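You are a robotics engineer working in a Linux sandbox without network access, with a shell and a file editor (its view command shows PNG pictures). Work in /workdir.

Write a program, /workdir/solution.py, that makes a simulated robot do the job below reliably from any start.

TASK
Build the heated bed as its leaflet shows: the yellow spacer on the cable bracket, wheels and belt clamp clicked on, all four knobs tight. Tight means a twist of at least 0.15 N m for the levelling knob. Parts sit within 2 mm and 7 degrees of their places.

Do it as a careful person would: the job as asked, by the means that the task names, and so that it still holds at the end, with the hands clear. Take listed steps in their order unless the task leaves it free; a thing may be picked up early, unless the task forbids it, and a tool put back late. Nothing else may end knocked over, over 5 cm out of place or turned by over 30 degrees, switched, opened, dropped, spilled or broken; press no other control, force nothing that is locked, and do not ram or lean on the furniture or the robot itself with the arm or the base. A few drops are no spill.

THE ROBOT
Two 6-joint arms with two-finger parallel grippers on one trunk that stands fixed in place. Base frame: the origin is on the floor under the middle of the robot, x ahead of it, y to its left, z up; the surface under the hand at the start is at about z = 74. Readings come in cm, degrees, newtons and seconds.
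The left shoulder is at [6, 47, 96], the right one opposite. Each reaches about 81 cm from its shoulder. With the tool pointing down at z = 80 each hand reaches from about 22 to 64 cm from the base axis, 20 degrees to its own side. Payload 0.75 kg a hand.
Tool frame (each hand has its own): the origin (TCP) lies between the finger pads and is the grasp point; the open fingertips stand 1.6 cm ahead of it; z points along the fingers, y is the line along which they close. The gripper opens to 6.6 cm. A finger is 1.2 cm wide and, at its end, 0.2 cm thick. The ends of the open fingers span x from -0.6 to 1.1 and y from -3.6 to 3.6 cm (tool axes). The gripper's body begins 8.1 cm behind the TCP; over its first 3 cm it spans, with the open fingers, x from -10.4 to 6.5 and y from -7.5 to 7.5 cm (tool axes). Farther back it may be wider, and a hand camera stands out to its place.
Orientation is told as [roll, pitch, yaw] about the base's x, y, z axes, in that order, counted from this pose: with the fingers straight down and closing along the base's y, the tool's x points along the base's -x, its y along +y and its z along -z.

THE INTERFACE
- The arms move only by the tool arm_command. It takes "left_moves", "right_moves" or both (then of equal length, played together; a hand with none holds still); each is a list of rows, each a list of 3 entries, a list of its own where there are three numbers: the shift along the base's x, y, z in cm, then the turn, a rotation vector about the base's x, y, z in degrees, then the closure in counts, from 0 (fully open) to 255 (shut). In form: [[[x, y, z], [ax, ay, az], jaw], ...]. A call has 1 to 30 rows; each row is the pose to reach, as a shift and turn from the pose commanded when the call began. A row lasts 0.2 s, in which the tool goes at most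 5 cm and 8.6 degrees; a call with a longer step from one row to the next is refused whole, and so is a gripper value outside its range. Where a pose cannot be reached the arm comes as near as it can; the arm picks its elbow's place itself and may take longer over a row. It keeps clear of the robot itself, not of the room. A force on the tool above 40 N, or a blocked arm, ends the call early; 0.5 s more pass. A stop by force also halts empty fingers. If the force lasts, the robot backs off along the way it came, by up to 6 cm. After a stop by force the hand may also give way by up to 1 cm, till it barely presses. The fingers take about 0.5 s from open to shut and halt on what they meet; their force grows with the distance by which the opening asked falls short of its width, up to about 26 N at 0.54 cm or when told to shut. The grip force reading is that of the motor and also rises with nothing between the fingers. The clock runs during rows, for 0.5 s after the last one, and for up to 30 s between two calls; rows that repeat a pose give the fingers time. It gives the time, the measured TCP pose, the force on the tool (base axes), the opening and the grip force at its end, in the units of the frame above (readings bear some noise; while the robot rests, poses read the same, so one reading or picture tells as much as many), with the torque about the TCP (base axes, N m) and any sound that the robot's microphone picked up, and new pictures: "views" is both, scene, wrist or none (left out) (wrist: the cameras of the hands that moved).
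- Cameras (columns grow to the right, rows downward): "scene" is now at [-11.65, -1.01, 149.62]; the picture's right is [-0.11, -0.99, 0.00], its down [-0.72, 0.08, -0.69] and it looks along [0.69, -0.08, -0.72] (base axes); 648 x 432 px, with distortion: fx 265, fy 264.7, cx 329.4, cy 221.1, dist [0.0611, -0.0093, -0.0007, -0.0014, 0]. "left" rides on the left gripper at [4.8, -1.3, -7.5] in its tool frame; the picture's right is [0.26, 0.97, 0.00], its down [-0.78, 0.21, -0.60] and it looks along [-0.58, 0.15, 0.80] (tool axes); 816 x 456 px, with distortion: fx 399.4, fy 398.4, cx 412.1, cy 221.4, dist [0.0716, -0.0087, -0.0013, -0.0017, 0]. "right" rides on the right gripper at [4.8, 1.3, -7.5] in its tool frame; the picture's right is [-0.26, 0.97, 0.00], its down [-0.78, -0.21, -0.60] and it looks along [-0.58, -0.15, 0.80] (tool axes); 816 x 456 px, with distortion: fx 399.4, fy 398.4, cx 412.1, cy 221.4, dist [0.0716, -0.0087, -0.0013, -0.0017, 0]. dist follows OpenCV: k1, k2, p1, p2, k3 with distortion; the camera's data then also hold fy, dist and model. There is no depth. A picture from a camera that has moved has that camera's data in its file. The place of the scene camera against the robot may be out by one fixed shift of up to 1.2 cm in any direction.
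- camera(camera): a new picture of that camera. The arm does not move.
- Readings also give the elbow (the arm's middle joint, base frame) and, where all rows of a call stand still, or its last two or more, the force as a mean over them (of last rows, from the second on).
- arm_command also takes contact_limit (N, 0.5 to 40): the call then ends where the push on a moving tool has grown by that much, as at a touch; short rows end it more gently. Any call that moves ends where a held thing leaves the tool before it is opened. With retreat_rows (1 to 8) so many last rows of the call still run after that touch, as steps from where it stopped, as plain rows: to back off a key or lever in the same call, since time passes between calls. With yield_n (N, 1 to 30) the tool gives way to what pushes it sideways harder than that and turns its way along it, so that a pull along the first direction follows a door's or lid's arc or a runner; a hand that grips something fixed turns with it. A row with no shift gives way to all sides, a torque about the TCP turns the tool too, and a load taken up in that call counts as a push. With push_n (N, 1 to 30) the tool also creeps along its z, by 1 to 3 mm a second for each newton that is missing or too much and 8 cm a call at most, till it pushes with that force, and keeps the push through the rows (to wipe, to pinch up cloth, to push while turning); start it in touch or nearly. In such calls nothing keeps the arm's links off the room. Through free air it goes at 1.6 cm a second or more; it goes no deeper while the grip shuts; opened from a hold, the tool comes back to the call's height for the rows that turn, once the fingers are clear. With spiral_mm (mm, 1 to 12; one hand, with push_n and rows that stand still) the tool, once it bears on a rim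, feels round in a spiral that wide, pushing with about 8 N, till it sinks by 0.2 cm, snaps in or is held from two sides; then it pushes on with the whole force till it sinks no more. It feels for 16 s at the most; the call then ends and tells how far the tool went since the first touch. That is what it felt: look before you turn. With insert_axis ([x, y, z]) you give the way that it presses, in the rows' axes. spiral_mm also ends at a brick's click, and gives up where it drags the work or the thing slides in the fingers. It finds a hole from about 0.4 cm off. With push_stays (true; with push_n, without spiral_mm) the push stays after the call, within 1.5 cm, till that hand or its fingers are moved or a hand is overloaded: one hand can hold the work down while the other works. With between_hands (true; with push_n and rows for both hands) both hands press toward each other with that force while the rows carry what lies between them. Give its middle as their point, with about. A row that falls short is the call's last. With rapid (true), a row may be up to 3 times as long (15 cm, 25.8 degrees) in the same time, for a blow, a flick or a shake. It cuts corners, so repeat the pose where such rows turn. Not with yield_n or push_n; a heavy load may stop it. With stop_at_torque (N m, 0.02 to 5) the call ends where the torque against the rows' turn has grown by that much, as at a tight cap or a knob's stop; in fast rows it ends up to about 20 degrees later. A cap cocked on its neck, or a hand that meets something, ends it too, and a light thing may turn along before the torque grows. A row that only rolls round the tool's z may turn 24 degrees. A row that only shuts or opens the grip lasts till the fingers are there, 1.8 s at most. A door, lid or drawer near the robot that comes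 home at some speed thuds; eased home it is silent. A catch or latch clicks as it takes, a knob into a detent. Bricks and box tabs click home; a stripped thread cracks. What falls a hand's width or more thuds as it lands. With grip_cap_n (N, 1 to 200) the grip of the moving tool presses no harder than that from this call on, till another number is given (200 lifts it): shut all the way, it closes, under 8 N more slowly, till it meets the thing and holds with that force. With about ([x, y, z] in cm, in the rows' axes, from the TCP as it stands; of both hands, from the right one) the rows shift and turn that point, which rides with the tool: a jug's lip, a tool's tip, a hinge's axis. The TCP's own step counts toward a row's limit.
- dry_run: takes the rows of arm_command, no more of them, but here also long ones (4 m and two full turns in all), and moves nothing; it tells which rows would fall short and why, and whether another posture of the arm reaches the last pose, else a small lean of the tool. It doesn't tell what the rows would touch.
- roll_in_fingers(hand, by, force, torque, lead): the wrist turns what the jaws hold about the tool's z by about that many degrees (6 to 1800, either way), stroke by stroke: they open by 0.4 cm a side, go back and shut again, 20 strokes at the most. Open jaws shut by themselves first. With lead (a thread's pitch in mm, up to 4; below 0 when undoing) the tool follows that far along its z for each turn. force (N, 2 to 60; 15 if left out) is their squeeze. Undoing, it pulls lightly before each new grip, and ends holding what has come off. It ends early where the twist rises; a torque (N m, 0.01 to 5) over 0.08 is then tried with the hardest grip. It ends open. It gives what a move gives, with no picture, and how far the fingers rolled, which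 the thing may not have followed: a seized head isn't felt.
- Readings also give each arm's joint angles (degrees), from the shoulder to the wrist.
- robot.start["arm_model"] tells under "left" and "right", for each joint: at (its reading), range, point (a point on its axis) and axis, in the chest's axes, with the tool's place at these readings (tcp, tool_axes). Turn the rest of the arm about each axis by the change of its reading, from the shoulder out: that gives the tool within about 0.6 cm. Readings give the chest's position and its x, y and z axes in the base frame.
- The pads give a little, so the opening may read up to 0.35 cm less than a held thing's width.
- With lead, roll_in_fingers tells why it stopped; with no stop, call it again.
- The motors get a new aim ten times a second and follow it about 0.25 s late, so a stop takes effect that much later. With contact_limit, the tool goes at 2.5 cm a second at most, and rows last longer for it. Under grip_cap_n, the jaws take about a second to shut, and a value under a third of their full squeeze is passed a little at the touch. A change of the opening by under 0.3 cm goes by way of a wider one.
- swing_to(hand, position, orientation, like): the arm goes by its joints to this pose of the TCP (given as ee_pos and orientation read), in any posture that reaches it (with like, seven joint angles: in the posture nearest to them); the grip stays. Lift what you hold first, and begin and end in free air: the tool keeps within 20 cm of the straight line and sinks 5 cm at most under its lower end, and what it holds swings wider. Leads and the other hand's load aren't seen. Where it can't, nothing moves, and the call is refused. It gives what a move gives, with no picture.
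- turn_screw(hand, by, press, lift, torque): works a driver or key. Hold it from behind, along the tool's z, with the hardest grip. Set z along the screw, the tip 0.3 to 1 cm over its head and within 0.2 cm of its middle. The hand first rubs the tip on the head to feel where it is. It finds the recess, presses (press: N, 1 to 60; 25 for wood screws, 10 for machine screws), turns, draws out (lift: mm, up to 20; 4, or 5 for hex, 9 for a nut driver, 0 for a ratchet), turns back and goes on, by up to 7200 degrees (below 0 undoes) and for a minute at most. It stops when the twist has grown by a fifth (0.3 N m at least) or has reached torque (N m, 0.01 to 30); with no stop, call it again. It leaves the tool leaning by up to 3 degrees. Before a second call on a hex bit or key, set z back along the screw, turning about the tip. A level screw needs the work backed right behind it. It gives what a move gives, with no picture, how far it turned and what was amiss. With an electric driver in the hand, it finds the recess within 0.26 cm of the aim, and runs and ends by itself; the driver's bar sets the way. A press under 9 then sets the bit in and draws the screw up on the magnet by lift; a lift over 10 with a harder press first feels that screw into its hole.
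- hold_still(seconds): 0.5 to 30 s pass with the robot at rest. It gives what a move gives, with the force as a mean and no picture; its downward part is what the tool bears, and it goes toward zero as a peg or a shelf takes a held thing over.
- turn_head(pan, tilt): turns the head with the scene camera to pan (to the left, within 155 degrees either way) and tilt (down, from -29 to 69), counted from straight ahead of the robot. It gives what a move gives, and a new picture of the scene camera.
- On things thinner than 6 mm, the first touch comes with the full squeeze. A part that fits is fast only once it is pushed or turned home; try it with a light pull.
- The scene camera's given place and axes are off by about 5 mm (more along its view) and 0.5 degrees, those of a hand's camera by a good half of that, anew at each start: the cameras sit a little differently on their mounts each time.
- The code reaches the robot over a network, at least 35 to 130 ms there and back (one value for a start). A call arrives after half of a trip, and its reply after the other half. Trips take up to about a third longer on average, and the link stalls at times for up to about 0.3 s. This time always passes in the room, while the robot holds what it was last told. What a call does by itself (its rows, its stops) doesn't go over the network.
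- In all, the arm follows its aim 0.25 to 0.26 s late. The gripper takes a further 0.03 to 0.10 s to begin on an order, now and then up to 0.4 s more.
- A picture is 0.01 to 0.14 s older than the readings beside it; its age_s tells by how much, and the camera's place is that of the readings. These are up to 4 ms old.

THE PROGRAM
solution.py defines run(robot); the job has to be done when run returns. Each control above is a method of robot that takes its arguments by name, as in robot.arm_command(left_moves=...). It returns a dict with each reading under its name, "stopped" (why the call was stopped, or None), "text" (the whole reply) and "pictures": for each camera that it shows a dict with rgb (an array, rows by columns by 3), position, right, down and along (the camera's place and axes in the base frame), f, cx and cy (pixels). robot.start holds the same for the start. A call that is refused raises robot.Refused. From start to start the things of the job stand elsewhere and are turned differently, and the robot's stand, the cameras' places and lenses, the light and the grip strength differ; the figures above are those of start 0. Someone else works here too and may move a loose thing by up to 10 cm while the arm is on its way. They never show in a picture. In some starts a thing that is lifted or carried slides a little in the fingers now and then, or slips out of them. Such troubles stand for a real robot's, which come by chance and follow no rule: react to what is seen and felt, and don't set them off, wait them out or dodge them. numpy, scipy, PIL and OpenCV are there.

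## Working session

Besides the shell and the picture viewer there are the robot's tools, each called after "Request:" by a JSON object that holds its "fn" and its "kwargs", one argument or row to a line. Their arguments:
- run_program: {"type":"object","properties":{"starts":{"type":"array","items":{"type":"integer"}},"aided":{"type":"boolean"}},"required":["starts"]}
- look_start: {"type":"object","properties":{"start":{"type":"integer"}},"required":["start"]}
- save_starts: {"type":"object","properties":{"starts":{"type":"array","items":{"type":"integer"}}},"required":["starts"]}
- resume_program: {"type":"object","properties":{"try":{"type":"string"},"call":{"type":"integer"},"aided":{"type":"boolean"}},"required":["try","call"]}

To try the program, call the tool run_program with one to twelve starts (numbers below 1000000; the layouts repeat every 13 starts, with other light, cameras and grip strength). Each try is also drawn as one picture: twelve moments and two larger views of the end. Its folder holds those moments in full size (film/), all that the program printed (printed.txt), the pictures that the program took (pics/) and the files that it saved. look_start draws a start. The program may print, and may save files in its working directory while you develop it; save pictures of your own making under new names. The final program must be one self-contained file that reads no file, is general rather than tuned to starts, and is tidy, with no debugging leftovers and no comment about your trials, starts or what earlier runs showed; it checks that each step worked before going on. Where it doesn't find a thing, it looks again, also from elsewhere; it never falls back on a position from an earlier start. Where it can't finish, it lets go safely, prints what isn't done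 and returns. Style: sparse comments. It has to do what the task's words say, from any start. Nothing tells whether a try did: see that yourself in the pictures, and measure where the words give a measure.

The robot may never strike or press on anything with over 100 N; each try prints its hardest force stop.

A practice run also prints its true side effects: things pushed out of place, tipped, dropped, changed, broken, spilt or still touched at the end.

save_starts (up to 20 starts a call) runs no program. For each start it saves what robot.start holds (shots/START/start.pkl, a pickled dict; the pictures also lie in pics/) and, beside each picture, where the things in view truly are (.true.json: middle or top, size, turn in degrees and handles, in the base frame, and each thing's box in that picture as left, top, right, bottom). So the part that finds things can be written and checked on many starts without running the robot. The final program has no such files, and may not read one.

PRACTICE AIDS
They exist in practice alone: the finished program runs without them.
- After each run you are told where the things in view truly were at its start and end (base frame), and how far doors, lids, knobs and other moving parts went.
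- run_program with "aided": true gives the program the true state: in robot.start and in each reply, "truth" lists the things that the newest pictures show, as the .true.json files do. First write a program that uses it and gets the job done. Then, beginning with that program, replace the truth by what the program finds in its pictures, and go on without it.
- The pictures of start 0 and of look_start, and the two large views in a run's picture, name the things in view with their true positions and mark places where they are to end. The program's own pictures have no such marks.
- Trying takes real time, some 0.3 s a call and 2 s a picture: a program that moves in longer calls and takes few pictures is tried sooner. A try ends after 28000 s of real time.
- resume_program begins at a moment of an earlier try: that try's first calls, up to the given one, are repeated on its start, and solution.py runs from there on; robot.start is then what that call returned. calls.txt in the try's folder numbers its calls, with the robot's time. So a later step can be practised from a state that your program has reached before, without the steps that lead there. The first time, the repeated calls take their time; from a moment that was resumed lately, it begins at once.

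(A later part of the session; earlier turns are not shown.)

```bash
cd /workdir && cat src/s4_vision.py src/s5_arm.py
```

```text
# ---------------------------------------------------------------- pictures

class View:
    """An undistorted picture, the camera's pose, and the solids known to stand in its way."""

    def __init__(self, picture, camera=None, screens=()):
        rgb = np.asarray(picture["rgb"])[:, :, :3].astype(np.float32) / 255
        self.K = np.array([[picture["f"], 0, picture["cx"]],
                           [0, picture.get("fy", picture["f"]), picture["cy"]], [0, 0, 1]])
        self.size = rgb.shape[1], rgb.shape[0]
        dist = np.asarray(picture.get("dist", np.zeros(5)), float)
        u, v = cv2.initUndistortRectifyMap(self.K, dist, None, self.K, self.size, cv2.CV_32FC1)
        self.rgb = np.clip(cv2.remap(rgb, u, v, cv2.INTER_CUBIC, borderMode=cv2.BORDER_REPLICATE), 0, 1)
        self.valid = (u > 2) & (v > 2) & (u < self.size[0] - 3) & (v < self.size[1] - 3)
        self.lab = cv2.GaussianBlur(cv2.cvtColor(self.rgb, cv2.COLOR_RGB2Lab), (0, 0), 0.7)
        self.camera = stated_pose(picture) if camera is None else camera
        self.screens = list(screens)
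        self.slopes, self.tints, self.outlines = {}, {}, False

    @property
    def eye(self):
        return self.camera[:3, 3]

    def local(self, points):
        return (points - self.eye) @ self.camera[:3, :3]

    def project(self, points):
        p = self.local(np.asarray(points, float))
        return p[..., :2] / np.maximum(p[..., 2:], 0.5) * self.K[[0, 1], [0, 1]] + self.K[:2, 2]

    def cast(self, pixels, z):
        """Where the rays through these pixels meet the level z."""
        p = (np.asarray(pixels, float) - self.K[:2, 2]) / self.K[[0, 1], [0, 1]]
        rays = np.concatenate([p, np.ones_like(p[..., :1])], axis=-1) @ self.camera[:3, :3].T
        return self.eye + rays * (z - self.eye[2]) / np.minimum(rays[..., 2:], -1e-3)

    def within(self, pixels):
        u, v = np.moveaxis(np.rint(pixels).astype(int), -1, 0)
        inside = (u >= 0) & (v >= 0) & (u < self.size[0]) & (v < self.size[1])
        return inside & self.valid[v * inside, u * inside]

    def shows(self, points, others=()):
        points = np.atleast_2d(np.asarray(points, float))
        clear = self.within(self.project(points)) & (self.local(points)[:, 2] > 1)
        for shape, T, margin in [*self.screens, *others]:
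            back = inv(T)
            clear[clear] = ~hidden(apply(back, self.eye), apply(back, points[clear]), shape.solids, margin)
        return clear

    def chroma(self):
        """Hue and saturation as a complex number for each pixel, with the colour cast taken out."""
        if None not in self.tints:
            rgb = cv2.GaussianBlur(self.rgb, (0, 0), 0.7)
            some = rgb[::4, ::4].reshape(-1, 3)
            grey = some[(np.ptp(some, axis=1) < 0.22 * some.max(axis=1)) & (some.max(axis=1) > 0.25)]
            if len(grey) > 200:
                rgb = rgb * np.median(grey.mean(axis=1, keepdims=True) / grey, axis=0)
            self.tints[None] = rgb @ np.exp(2j * np.pi / 3 * np.arange(3)).astype(np.complex64) / (rgb.max(axis=2) + 0.08)
        return self.tints[None]

    def tint(self, colour):
        """How much each pixel has of the colour, from 0 to 1."""
        if colour not in self.tints:
            share = self.chroma() * np.complex64(np.exp(-1j * np.radians(colour[0])) / colour[1])
            self.tints[colour] = np.clip(1.6 * (share.real - 1.5 * np.abs(share.imag)) - 0.2, 0, 1)
        return self.tints[colour]

    def tinted(self, shape):
        """The view in which a coloured shape is matched by its outline alone."""
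        if shape.colour is None:
            return self
        view = copy.copy(self)
        view.lab, view.slopes, view.outlines = self.tint(shape.colour)[..., None] * np.float32([30, 0, 0]), {}, True
        return view

    def slope(self, blur):
        """Colour gradients, scaled so that a step gives about its height."""
        if blur not in self.slopes:
            soft = cv2.GaussianBlur(self.lab, (0, 0), blur) * float(1.25 * np.hypot(blur, 1.0))
            self.slopes[blur] = np.stack([cv2.Sobel(soft, cv2.CV_32F, 1, 0, ksize=1),
                                          cv2.Sobel(soft, cv2.CV_32F, 0, 1, ksize=1)], axis=2)
        return self.slopes[blur]


def stated_pose(picture):
    axes = np.array([picture["right"], picture["down"], picture["along"]], float).T
    u, _, vt = np.linalg.svd(axes)
    return pose(picture["position"], u @ vt)


def sample(image, pixels):
    pixels = pixels.astype(np.float32)
    return cv2.remap(image, pixels[..., 0], pixels[..., 1], cv2.INTER_LINEAR, borderMode=cv2.BORDER_REPLICATE)


def edges_in(view, shape, T, others=(), fine=True):
    """The shape's visible samples: rows of its table, points, pixels, normals and lighter sides."""
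    eye = apply(inv(T), view.eye)
    rows = shape.seen_from(eye)
    index = np.flatnonzero(fine | (rows[:, 7] == 0))
    index = index[view.shows(apply(T, rows[index, :3]), others)]
    index = index[~hidden(eye, rows[index, :3], shape.solids, -0.02)]
    points = apply(T, rows[index, :3])
    pixels = view.project(points)
    along = view.project(points + 0.01 * rows[index, 3:6] @ T[:3, :3].T) - pixels
    normals = unit(np.c_[along[:, 1], -along[:, 0]])
    light = rows[index, 6]
    if not view.outlines:
        return index, points, pixels, normals, light
    ahead, behind = (hidden(eye, apply(inv(T), view.cast(pixels + step * normals, T[2, 3] - 4)), shape.solids, 0)
                     for step in (1.5, -1.5))
    return [column[ahead != behind] for column in (index, points, pixels, normals, ahead * 2.0 - 1)]


def strength(change, light):
    """How well a colour change across an edge fits it, from 0 to 1."""
    height = np.where(light == 0, norm(change, axis=-1), np.maximum(change[..., 0] * light, 0))
    return height ** 2 / (height ** 2 + 4.0 ** 2), height


def edge_peaks(view, pixels, normals, light, span):
    """Offsets along each normal at which the picture has an edge, and how clear each one is."""
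    steps = np.arange(-span - 1, span + 1.01, 0.5)
    line = pixels[:, None] + steps[None, :, None] * normals[:, None]
    side = normals[:, None, ::-1] * [1, -1]
    profile = sum(sample(view.lab, line + k * side) for k in (-1.5, 0, 1.5)) / 3
    clear, height = strength(3.0 * (profile[:, 2:] - profile[:, :-2]), light[:, None])
    before, here, after = height[:, :-2], height[:, 1:-1], height[:, 2:]
    peak = (here > before) & (here >= after) & (here > 1.2)
    offsets = steps[2:-2] + 0.25 * (before - after) / np.minimum(before - 2 * here + after, -1e-6) * peak
    return offsets, peak * clear[:, 1:-1] * np.sqrt(here / np.maximum(height.max(axis=1, keepdims=True), 1e-6))


def nearest_peak(offsets, clear, expected, width):
    score = clear * np.exp(-0.5 * ((offsets - expected[:, None]) / width) ** 2)
    best = score.argmax(axis=1)
    rows = np.arange(len(best))
    return offsets[rows, best], score[rows, best]


def pixel_rates(view, points, normals, pivot):
    """Pixels moved along the normals per cm of shift and per degree of turn about the pivot."""
    p = view.local(points)
    n = normals * view.K[[0, 1], [0, 1]] / p[:, 2:]
    push = np.c_[n, -(n * p[:, :2]).sum(axis=1) / p[:, 2]] @ view.camera[:3, :3].T
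    return np.c_[push, np.radians(np.cross(points - pivot, push))]


def belief(shift, angle, axes=None):
    """Information matrix of a pose known to within these spreads along and about the axes."""
    frame = np.kron(np.eye(2), np.eye(3) if axes is None else axes)
    spread = np.r_[np.broadcast_to(shift, 3), np.broadcast_to(angle, 3)]
    return frame @ np.diag(spread ** -2.0) @ frame.T


class Fit:
    """A fitted pose, the share of the visible edges that match, and what the picture adds to the prior."""

    def __init__(self, T, match=0.0, count=0, information=np.zeros((6, 6))):
        self.T, self.match, self.count, self.information = T, match, count, information


def fit(view, shape, T, prior, mean=None, spans=(6, 3, 2, 2), others=()):
    """Moves the shape from T until its edges lie on those of the picture."""
    mean = T if mean is None else mean
    for span in spans:
        _, points, pixels, normals, light = edges_in(view, shape, T, others, fine=span <= 3)
        if len(points) < 8:
            return Fit(T)
        offsets, clear = edge_peaks(view, pixels, normals, light, span + 1)
        rates = pixel_rates(view, points, normals, T[:3, 3])
        away, delta = difference(T, mean), np.zeros(6)
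        for width in span * np.array([0.8, 0.6, 0.5, 0.4, 0.4]):
            found, weight = nearest_peak(offsets, clear, rates @ delta, width)
            scale = 1 / (0.15 * span) ** 2 / (1 + weight.sum() / 12)
            information = scale * (rates.T * weight) @ rates
            delta = np.linalg.solve(information + prior, scale * (rates.T * weight) @ found - prior @ away)
        T = nudged(T, delta)
    return Fit(T, float(weight.mean()), len(points), information)


def sweep(view, shape, starts, shifts, blur, others=(), fine=False, most=160):
    """Scores every start pose under every shift; returns (score, pose) of each start's best, best first."""
    slope, best = view.slope(blur), []
    for T in starts:
        _, points, _, normals, light = edges_in(view, shape, T, others, fine)
        if len(points) < 8:
            continue
        some = np.linspace(0, len(points) - 1, min(most, len(points))).astype(int)
        pixels = view.project(points[some][None] + shifts[:, None])
        inside = view.within(pixels)
        u, v = np.moveaxis(np.rint(pixels).astype(int), -1, 0) * inside
        g, n = slope[v, u], normals[some].astype(np.float32)
        across = g[:, :, 0] * n[:, :1] + g[:, :, 1] * n[:, 1:]
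        along = norm(g[:, :, 0] * n[:, 1:] - g[:, :, 1] * n[:, :1], axis=-1)
        height = np.maximum(strength(across, light[some])[1] - along, 0)
        score = (inside * height / (height + 10.0)).mean(axis=1)
        best.append((float(score.max()), shifted(T, shifts[score.argmax()])))
    return sorted(best, key=lambda item: -item[0])


def grid(radius, step, axes=np.eye(3)[:2]):
    ticks = np.arange(-int(radius / step), int(radius / step) + 1) * step
    flat_grid = np.array(list(itertools.product(ticks, ticks)))
    return flat_grid[norm(flat_grid, axis=1) <= radius + 1e-6] @ axes


def search(view, shape, starts, shifts, blur, prior, mean=None, others=()):
    """The best fit from the first start pose or from the best place of a sweep."""
    rough = view.tinted(shape)
    swept = [T for _, T in sweep(rough, shape, starts, shifts, blur, others)[:1]]
    tries = [(starts[0], (3, 2, 2))] + [(T, (2.5 * blur + 3, 4, 3, 2, 2)) for T in starts[:1] + swept]
    best = max((fit(rough, shape, T, prior, mean, spans, others) for T, spans in tries), key=lambda found: found.match)
    if rough is not view and best.count:
        sharp = fit(view, shape, best.T, prior, mean, (2, 1.5, 1.5), others)
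        best.T, best.count = sharp.T, sharp.count
    return best


# ---------------------------------------------------------------- arms

class Trouble(Exception):
    pass


class Link:
    """The robot, its latest readings, and how many snaps it has heard."""

    def __init__(self, robot):
        self.robot, self.reply, self.snaps = robot, robot.start, 0

    def call(self, name, **arguments):
        try:
            reply = getattr(self.robot, name)(**arguments)
        except self.robot.Refused as refusal:
            raise Trouble(f"{name} was refused: {refusal}") from None
        self.reply = {**self.reply, **reply}
        self.snaps += any(sound in str(reply.get("heard")) for sound in ("snap", "click"))
        return reply


class Arm:
    """Works in true poses: the calibration links them to the motors' readings, the lag model to the commands."""

    FRICTION = np.array([0.25, 0.62, 0.45, 0.15, 0.15, 0.33])
    SOFTNESS = np.array([0, 0.00216, 0.00252, 0.055, 0.0155, 0])
    LOW = TABLE + 3.5
    LOWEST = np.array([-170, -100, 20, -120, 8, -168])
    HIGHEST = np.array([170, 66, 172, 120, 122, 168])

    def __init__(self, link, name):
        self.link, self.name, self.side = link, name, 1 if name == "right" else -1
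        self.stated_mount = inv(self.reading()) @ stated_pose(link.robot.start["pictures"][name])
        self.calibrate(np.zeros(15))
        self.doubt = 0.5
        self.load = self.held = self.pinch = None
        self.way = np.ones(6)
        self.learnt, self.habits = np.zeros((2, 6)), np.zeros((2, 6))
        self.aim = forward(self.side, self.motors() - self.sag(self.motors()))
        self.jaw = 0

    def calibrate(self, values):
        self.calibration = values
        self.offsets, self.base = values[:6], pose(values[12:15])
        self.mount = nudged(self.stated_mount, values[6:12])

    def read(self, key):
        return np.array(self.link.reply[f"{self.name}_{key}"], float)

    def reading(self):
        R = Rotation.from_euler("xyz", self.read("orientation"), degrees=True).as_matrix()
        return pose(self.read("ee_pos"), R @ TOOL_DOWN)

    def motors(self):
        return joints(self.side, self.reading())

    def tool_at(self, q):
        return self.base @ forward(self.side, q + self.offsets)

    @property
    def tool(self):
        return self.tool_at(self.motors())

    @property
    def width(self):
        return float(self.read("width"))

    @property
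    def holding(self):
        return bool(self.load) and self.width > 0.6 * self.pinch.width

    def solve(self, T):
        q = joints(self.side, inv(self.base) @ T) - self.offsets
        q[5] = wrap(q[5])
        return q

    def reaches(self, T, limit=REACH):
        q = self.solve(T)
        return (stretch(self.side, inv(self.base) @ T) < limit
                and bool(np.all((q > self.LOWEST) & (q < self.HIGHEST))))

    def posed(self, point, roll=0.0, lean=0.0):
        """Tool at the point, leaning away from the shoulder, rolled from where the camera is on the near side."""
        return pose(point, rot_z(heading(point - shoulder(self.side))) @ rot_y(-lean) @ rot_z(roll) @ TOOL_DOWN)

    def sag(self, q):
        T, points, axes = chain(self.side, q)
        weights = np.where(np.arange(6)[:, None] < 3, points[3], T[:3, 3])
        levers = (axes * np.cross(weights - points, -UP)).sum(axis=1)
        return levers * [0, 0.021, 0.025, 0.05, 0.02, 0]

    def lag(self, q, way):
        """How far the joints stay from their command while they slide this way."""
        return self.sag(q) - self.FRICTION * way + self.learnt[(way > 0).astype(int), np.arange(6)]

    def rows(self, commands):
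        """Joint commands as poses that are no further apart than a row may go."""
        last, poses = joints(self.side, self.aim), []
        for q in commands:
            step = difference(forward(self.side, q), forward(self.side, last))
            count = int(max(norm(step[:3]) / 4.3, norm(step[3:]) / 7.8)) + 1
            poses += [forward(self.side, last + (q - last) * (k + 1) / count) for k in range(count)]
            last = q
        return poses

    def relative(self, poses):
        steps = [difference(T, self.aim) for T in poses]
        return [[step[:3].tolist(), step[3:].tolist(), int(self.jaw)] for step in steps]

    def play(self, poses, **options):
        """Runs one call; returns whether it ended at the torque asked for. Any other stop is trouble."""
        reply = self.link.call("arm_command", **{f"{self.name}_moves": self.relative(poses)}, **options)
        self.aim = poses[-1]
        stopped = reply["stopped"] or ("out of reach" in reply["text"] and "a pose was out of reach")
        if stopped:
            q = self.motors()
            self.aim = forward(self.side, q - self.sag(q))
            if not ("stop_at_torque" in options and "torque" in stopped):
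                raise Trouble(f"the {self.name} arm stopped: {stopped}")
        return bool(stopped)

    def send(self, commands):
        poses = self.rows(commands)
        for k in range(0, len(poses), 28):
            self.play(poses[k:k + 28])

    def roll(self, angle, step, **options):
        """Turns the wrist alone; clockwise, seen from above, for a positive angle."""
        count = int(np.ceil(abs(angle) / step))
        return self.play([self.aim @ flat(0, 0, 0, angle * (k + 1) / count) for k in range(count)], **options)

    def push(self, shift, step):
        """Shifts the command, which the tool follows as far as nothing holds it."""
        count = int(norm(shift) / step) + 1
        poses = [shifted(self.aim, shift * (k + 1) / count) for k in range(count)]
        self.send([joints(self.side, T) for T in poses + poses[-1:]])

    def line(self, start, end, step):
        """Joint poses on a straight line; the wrist rolls evenly."""
        A, B = self.tool_at(start), self.tool_at(end)
        count = int(max(norm(B[:3, 3] - A[:3, 3]) / step, np.abs(end - start)[3:].max() / 7.0)) + 1
        path = []
        for s in np.arange(1, count + 1) / count:
            axis = unit(A[:3, 2] * (1 - s) + B[:3, 2] * s)
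            q = self.solve(pose(A[:3, 3] * (1 - s) + B[:3, 3] * s, onto(A[:3, 2], axis) @ A[:3, :3]))
            q[5] = start[5] * (1 - s) + end[5] * s
            path.append(q)
        return path

    def plan(self, targets, step):
        """Commands that take the tool through the targets, and the way each joint slides last."""
        last, way = self.motors(), self.way.copy()
        turned, commands = last.copy(), []
        for target in targets:
            end = self.solve(target)
            for q in self.line(last, end, step):
                way = np.where((q - turned) * way < -0.12, -way, way)
                turned = np.where((q - turned) * way > 0, q, turned)
                commands.append(q - self.lag(q, way))
            last = end
        return commands, way

    def move(self, *targets, step=3.5, rest=1, free=True):
        commands, self.way = self.plan(targets, step)
        before = self.motors()
        self.send(commands + commands[-1:] * rest)
        error = self.motors() - self.solve(targets[-1])
        slid = free * (np.abs(self.motors() - before) > 2.0)
        self.learnt[(self.way > 0).astype(int), np.arange(6)] += 0.3 * np.clip(error, -0.5, 0.5) * slid

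    def lift(self, height):
        self.move(shifted(self.tool, height * UP), step=1.0, rest=0, free=False)

    def land(self, T, trim, shaken, sink=0.0, rise=2.5):
        """Comes down on T, always in the same manner, so that friction acts alike each time.

        Near the table, where the elbow would hardly move, the stroke slants outward. The shaken joints, which
        the stroke doesn't move, are first slid into place from one side.
        """
        q = self.solve(T)
        low = T[2, 3] < self.LOW
        back = UP - 0.22 * low * unit((T[:3, 3] - shoulder(self.side)) * [1, 1, 0])
        self.way = np.array([1.0, 1, -1 if low else 1, 1, -1, 1])
        end = forward(self.side, q + trim - self.lag(q, self.way * [0, 1, 1, 1, 1, 1]))
        heights = [*np.arange(rise, 0.2 - sink, -0.5), -sink]
        top, *stroke = [joints(self.side, shifted(end, z * back)) for z in heights]
        shake = 1.4 * shaken * np.array([1, 0, 0, 1, 0, 1])
        before = [top, top - shake, top - shake, top - shake / 2, top, top] if shake.any() else [top] * 3
        self.send(before + stroke + stroke[-1:])

    def correction(self, T, point, tolerance):
        """How many tolerances a point of the tool is off, and the change of the fewest joints that mends that."""
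        _, points, axes = chain(self.side, self.motors() + self.offsets)
        miss = difference(self.tool @ pose(point), T @ pose(point)) / tolerance
        rates = np.c_[np.radians(np.cross(axes, apply(self.tool, point) - points)), axes].T / tolerance[:, None]
        for more in ([], [3], [5], [3, 5], [0, 3, 5]):
            used, change = [1, 2, 4, *more], np.zeros(6)
            normal = rates[:, used].T @ rates[:, used] + 0.3 * np.eye(len(used))
            change[used] = np.linalg.solve(normal, -rates[:, used].T @ miss)
            if norm(miss + rates @ change) < 0.7:
                break
        return norm(miss), change

    def settle(self, T, point, tolerance, tries=5, trim=None, rise=2.5):
        """Lands on T until the point is within the tolerance; returns the joints' trim.

        A trim that is given has just led to where the arm stands.
        """
        fresh, habit = trim is None, self.habits[int(T[2, 3] < self.LOW)]
        shaken, trim = np.array([0, 0, 0, 1, 0, 1]) * fresh, habit.copy() if fresh else trim
        for attempt in range(tries):
            if attempt or fresh:
                self.land(T, trim, shaken, rise=rise)
            miss, change = self.correction(T, point, np.asarray(tolerance))
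            if fresh and not attempt:
                habit += 0.4 * np.clip(change, -0.4, 0.4) * [0, 1, 1, 0, 1, 0]
            say('   land', difference(self.tool @ pose(point), T @ pose(point)), round(miss, 1), change)
            if miss < 1 or attempt == tries - 1:
                break
            shaken, trim = change != 0, trim + 0.8 * change
        return trim

    def press(self, start, force):
        """Bears straight down with about this force on what the tool touches under the joint command start."""
        T, points, axes = chain(self.side, self.motors())
        give = self.SOFTNESS * (axes * np.cross(T[:3, 3] - points, -UP)).sum(axis=1)
        now = joints(self.side, self.aim)
        self.send([now + (start + force * give - now) * s for s in (0.25, 0.5, 0.75, 1, 1, 1)])

    def set_jaw(self, width):
        self.jaw = int(round(255 * np.clip(1 - width / OPEN, 0, 1)))

    def grip(self, width):
        self.set_jaw(width)
        self.play([self.aim] * 3)

    def allowed(self, T):
        """Whether the arm can come down to T without meeting the robot itself."""
        path = [shifted(T, max(2.0, CRUISE - T[2, 3]) * UP), T]
        commands = self.line(self.motors(), self.solve(path[0]), 12.0)[1::3] + [self.solve(P) for P in path]
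        poses = [forward(self.side, q - self.sag(q)) for q in commands]
        return "fall short" not in self.link.call("dry_run", **{f"{self.name}_moves": self.relative(poses)})["text"]

    def travel(self, T):
        """Goes to T over everything that lies on the table."""
        ends = [self.tool, T]
        far = norm((ends[0] - T)[:2, 3]) > 1.0 or norm(difference(*ends)[3:]) > 10
        self.move(*[shifted(P, (CRUISE - P[2, 3]) * UP) for P in ends if far and P[2, 3] < CRUISE], T)

    def look(self):
        picture = self.link.call("camera", camera=self.name)["pictures"][self.name]
        if self.load:
            self.load.T = self.tool @ self.held
        return View(picture, self.tool @ self.mount, [(finger_shape(self.width), self.tool, self.doubt)])

    def viewing(self, point, distance, roll=0.0, lean=0.0, above=0.15):
        """A reachable tool pose from which the camera sees the point ahead of the fingers."""
        sight = self.mount[:3, 3] + distance * unit(self.mount[:3, 2] - above * self.mount[:3, 1])
        for more in range(0, 60, 3):
            T = self.posed(np.asarray(point, float), roll, lean + more)
            T = shifted(T, -T[:3, :3] @ sight)
            if self.reaches(T):
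                return T
        return None
```

```bash
cd /workdir && cat src/s6_calib.py src/s7_world.py
```

```text
# ---------------------------------------------------------------- calibration

CALIBRATION_SPREAD = np.r_[1.5, 0.4, 0.4, 3, 3, 3, [0.4] * 3, [0.4] * 3, 0.3, 0.3, 0.15]


def plate_in_scene(view):
    starts = [flat(x, y, TABLE, yaw) for x in (30, 42, 54) for y in (-12, 0, 12) for yaw in range(0, 90, 6)]
    found = sweep(view, PLATE, starts, grid(8.5, 0.7), 2.0, most=64)
    return fit(view, PLATE, found[0][1], belief([3, 3, 0.5], [0.5, 0.5, 10]), spans=(5, 4, 4)) if found else Fit(None)


def by_connector(view, T):
    """The plate's pose turned by quarters until the white connector is in its place, or None."""
    top = [(x, y, 0.95) for x in np.linspace(-6.35, -5.25, 6) for y in (9.35, 9.62, 9.9)]
    beside = [(x, y, PLATE_TOP) for x in (-4.0, -3.4, -2.8) for y in (9.0, 10.2)]
    for yaw in range(0, 360, 90):
        P = T @ flat(0, 0, 0, yaw)
        points = apply(P, top + beside)
        light = sample(view.lab[..., 0], view.project(points)[None])[0]
        contrast = np.percentile(light[:len(top)], 30) - np.median(light[len(top):])
        if view.shows(points).all() and contrast > 16:
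            return P
    return None


def fit_plate(view, tool, guess, spread):
    """The plate near the guess, seen from a hand whose wrist may be off by the spread, in degrees."""
    wrist = tool @ pose((0, 0, -HAND))
    tilts = grid(spread, 2.0, np.eye(2))
    starts = [wrist @ pose(R=turn([*tilt, roll])) @ inv(wrist) @ guess
              for tilt in tilts for roll in np.linspace(-0.8, 0.8, 3 + 2 * (spread > 4)) * spread]
    prior, best = belief(1 + spread / 4, 1 + spread / 2), Fit(guess)
    for _, T in sweep(view, PLATE, starts, grid(1.6, 0.32), 3.0, most=80)[:8]:
        found = fit(view, PLATE, T, prior, guess, (8, 5, 4, 3, 2, 2, 1.5))
        best = max(best, found, key=lambda item: item.match)
        if best.match > 0.6:
            break
    return best


def solve_calibration(arms, sights, plate):
    """Joint offsets, camera mounts and base shifts that bring all sights of the plate together."""
    def residuals(x):
        T = nudged(plate, np.r_[x[0], x[1], 0, 0, 0, x[2]])
        errors = [x[:3] / 3]
        for k, arm in enumerate(arms):
            arm.calibrate(x[3 + 15 * k:18 + 15 * k])
            errors.append(arm.calibration / CALIBRATION_SPREAD)
        for arm, q, seen, weight in sights:
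            errors.append(weight @ difference(inv(arm.tool_at(q) @ arm.mount) @ T, seen))
        return np.concatenate(errors)

    start = np.concatenate([np.zeros(3)] + [arm.calibration for arm in arms])
    x = least_squares(residuals, start, loss="soft_l1", f_scale=1.5, max_nfev=25).x
    errors = norm(residuals(x)[len(x):].reshape(-1, 6), axis=1)
    return nudged(plate, np.r_[x[0], x[1], 0, 0, 0, x[2]]), errors


def sight_of(arm, view, found):
    spread = inv(found.information + belief(2, 5)) + np.diag(np.square([0.02] * 3 + [0.08] * 3))
    frame = np.kron(np.eye(2), view.camera[:3, :3].T)
    weight = np.linalg.cholesky(inv(frame @ spread @ frame.T)).T
    return arm, arm.motors(), inv(view.camera) @ found.T, weight


# ---------------------------------------------------------------- the table

CELL, MAP_CORNER, MAP_SIZE = 0.2, np.array([10.0, -65.0]), (400, 650)
TRAIL = 24.0


def cells(points):
    index = np.rint((np.asarray(points)[..., :2] - MAP_CORNER) / CELL).astype(np.int32)
    return np.clip(index, 0, np.array(MAP_SIZE, np.int32) - 1)


def on_map(layer, points):
    index = cells(points)
    return layer[index[..., 0], index[..., 1]]


def grown(layer, margin):
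    size = 2 * int(round(margin / CELL)) + 1
    return cv2.dilate(layer, cv2.getStructuringElement(cv2.MORPH_ELLIPSE, (size, size)))


def relief(things):
    """The height of the things over each cell of the table, 0 where there is none."""
    heights = np.zeros(MAP_SIZE, np.float32)
    solids = [apply(thing.T, corners) for thing in things for corners in thing.shape.corners]
    for corners in sorted(solids, key=lambda c: c[:, 2].max()):
        cv2.fillConvexPoly(heights, cv2.convexHull(cells(corners)[:, ::-1].copy()), float(corners[:, 2].max()))
    return heights


class Thing:
    def __init__(self, kind, T, shape=None):
        self.kind, self.T, self.shape = kind, T, shape or kind.shape

    @property
    def middle(self):
        return apply(self.T, self.kind.middle)


class Room:
    """Tells how well a gripper fits between the things."""

    MARGINS = (0.2, 0.5, 1.0)

    def __init__(self, heights):
        self.layers = [grown(heights, margin) for margin in self.MARGINS]

    def space(self, points):
        """0 where the points would hit something, up to 3 where they stay well clear."""
        return sum(bool(np.all(points[:, 2] > on_map(layer, points) + 0.08)) for layer in self.layers)


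class Grip:
    """A way to take a thing; hold is the tool's pose in the thing's frame."""

    def __init__(self, arm, thing, pinch, facing, lean, skew):
        self.arm, self.thing, self.pinch, self.lean, self.skew = arm, thing, pinch, lean, skew
        self.hold, self.cost = pinch.hold(facing + skew, lean), abs(lean) + abs(skew) / 2

    @property
    def tool(self):
        return self.thing.T @ self.hold


class Seat:
    """A part's place on the bed, and how far above it the part first meets its peg."""

    def __init__(self, name, kind, T, entry):
        self.name, self.kind, self.T, self.entry = name, kind, T, entry
        self.part, self.fast, self.turned = None, False, 0.0

    def turns(self):
        period = self.kind.period or 15
        return [self.T @ flat(0, 0, 0, yaw) for yaw in range(0, 360, period)]


def leaflet_steps():
    def on_screw(name, kind, k, z):
        return Seat(name, kind, flat(*SCREWS[k], z), SCREW_TOP - z)

    return [
        [on_screw("the bracket", BRACKET, 0, PLATE_TOP)],
        [on_screw("the yellow spacer", SHORT_SPACER, 0, DECK - SHORT_SPACER.height)]
        + [on_screw(f"orange spacer {k}", TALL_SPACER, k, PLATE_TOP) for k in (1, 2, 3)],
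        [Seat("the carriage", CARRIAGE, flat(0, 0, DECK), SCREW_TOP - DECK)],
        [Seat(f"wheel {k + 1}", WHEEL, flat(*STUDS[k], DECK + STUD_SHOULDER), STUD_TOP - STUD_SHOULDER)
         for k in range(4)],
        [Seat("the belt clamp", CLAMP, flat(0, 0, DECK + CARRIAGE_TOP), PIN_TOP - CARRIAGE_TOP)],
        [on_screw(f"knob {k + 1}", KNOB, k, DECK + CARRIAGE_TOP) for k in range(4)],
    ]


# ---------------------------------------------------------------- finding things

def map_points(z):
    return np.dstack([*(MAP_CORNER[:, None, None] + CELL * np.indices(MAP_SIZE)), np.full(MAP_SIZE, z)])


def shadow(view, things):
    """The cells of the table that the things hide from the view."""
    layer = np.zeros(MAP_SIZE, np.uint8)
    for thing in things:
        for corners in thing.shape.corners:
            outline = cells(view.cast(view.project(apply(thing.T, corners)), TABLE))
            cv2.fillConvexPoly(layer, cv2.convexHull(outline[:, ::-1].copy()), 1)
    return layer


def hull_of(layer):
    return cv2.fillConvexPoly(np.zeros_like(layer), cv2.convexHull(cv2.findNonZero(layer)), 1)


def depth_in(layer):
    return cv2.distanceTransform(np.uint8(layer), cv2.DIST_L2, 5) * CELL


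class Chart:
    """What the head camera tells of the table: where it is bare, and how high the other things on it may be."""

    def __init__(self, view, bed):
        self.view = view
        pixels = view.project(map_points(TABLE))
        rough = sample(norm(view.slope(1.0), axis=3).sum(axis=2), pixels) > 4.5
        smooth = np.uint8(depth_in(~rough & view.within(pixels)) > 0.3)
        count, labels = cv2.connectedComponents(smooth, connectivity=4)
        plate = shadow(view, [bed])
        votes = np.bincount(labels[(grown(plate, 3.0) > grown(plate, 1.5)) & (smooth > 0)], minlength=count)
        table = np.uint8(votes[labels] > 0.06 * votes.sum())
        lab = sample(view.lab, pixels)
        alike = norm((lab - np.median(lab[table > 0], axis=0)) / [12, 4, 4], axis=2) < 1
        x, y, width, height = cv2.boundingRect(table)
        table[y:y + height, x:x + width] |= (smooth & alike)[y:y + height, x:x + width]
        self.seen_bare = grown(table, 0.5)
        self.wood = np.uint8(sample(view.tint(WOOD), pixels) > 0.4)
        self.explain([bed])

    def explain(self, things):
        """Takes the known things off the chart. Under the carriage there may be the table or the wooden rest."""
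        table = hull_of(self.seen_bare)
        level = shadow(self.view, [thing for thing in things if thing.kind is not CARRIAGE])
        carriage = shadow(self.view, [thing for thing in things if thing.kind is CARRIAGE])
        wood = self.wood & ~grown(level, 0.8)
        self.bare = (self.seen_bare | grown(level, 1.4)) & table & ~wood
        self.maybe_bare = self.bare | (grown(carriage, 1.4) & table & ~wood)
        self.low = self.maybe_bare | (grown(np.uint8(depth_in(wood | carriage) > 1.6), 3.6) & table)
        depth = depth_in((self.low | wood) == 0) * (map_points(0)[..., 0] > 45)
        self.heights = np.float32(TABLE + 1.8 * depth) * grown(np.uint8(depth > 4.5), 3.6)
        self.area = grown(table, 4.0) * (self.heights == 0)


def patches(view, kind):
    """The middle and the size, in pixels, of each patch that has about the colour of such a part."""
    if kind.shape.colour:
        mask = view.tint(kind.shape.colour) > 0.5
    else:
        light = np.uint8(2.5 * view.lab[..., 0])
        around = cv2.medianBlur(light, 71).astype(np.float32)
        mask = (light < 0.62 * around) | (light > np.maximum(2.2 * around, around + 60))
    for outline in cv2.findContours(np.uint8(mask), cv2.RETR_CCOMP, cv2.CHAIN_APPROX_NONE)[0]:
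        moments = cv2.moments(cv2.convexHull(outline))
        if moments["m00"] > 30:
            yield np.array([moments["m10"], moments["m01"]]) / moments["m00"], moments["m00"]


def colour_share(view, thing, others):
    """How much of the thing, where the view shows it, has its colour."""
    inner = np.vstack([(corners + 1.5 * corners.mean(axis=0)) / 2.5 for corners in thing.shape.corners])
    inner = apply(thing.T, inner)
    inner = inner[view.shows(inner, others)]
    return float(np.mean(sample(view.tint(thing.shape.colour), view.project(inner)[None]) > 0.4)) if len(inner) else 0.0


def carriage_guesses(view, area):
    starts = [flat(x, y, TABLE + 0.5, yaw) for x in (33, 45, 57) for y in range(-42, 43, 12) for yaw in range(0, 90, 6)]
    guesses = []
    for _, T in sweep(view, CARRIAGE.shape, starts, grid(8.5, 0.6), 1.5, most=80):
        if on_map(area, T[:3, 3]) and all(norm((T - other)[:2, 3]) > 3 for other in guesses):
            guesses.append(T)
    return guesses[:6]


def footprint(*things):
    return np.uint8(relief(things) > 0)


def trailed(T, screw, shifts):
    """Rows of x, y and yaw at which the plate ends when one screw is pulled straight by each of the shifts."""
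    pin = apply(T, (*screw, 0))[:2]
    tail = T[:2, 3] - pin
    before = np.radians(wrap(heading(tail) - np.degrees(np.arctan2(-shifts[:, 1], -shifts[:, 0]))))
    swing = 2 * np.arctan(np.tan(before / 2) * np.exp(-norm(shifts, axis=1) / TRAIL)) - before
    middle = complex(*pin) + shifts @ [1, 1j] + complex(*tail) * np.exp(1j * swing)
    return np.c_[middle.real, middle.imag, yaw_of(T) + np.degrees(swing)]
```

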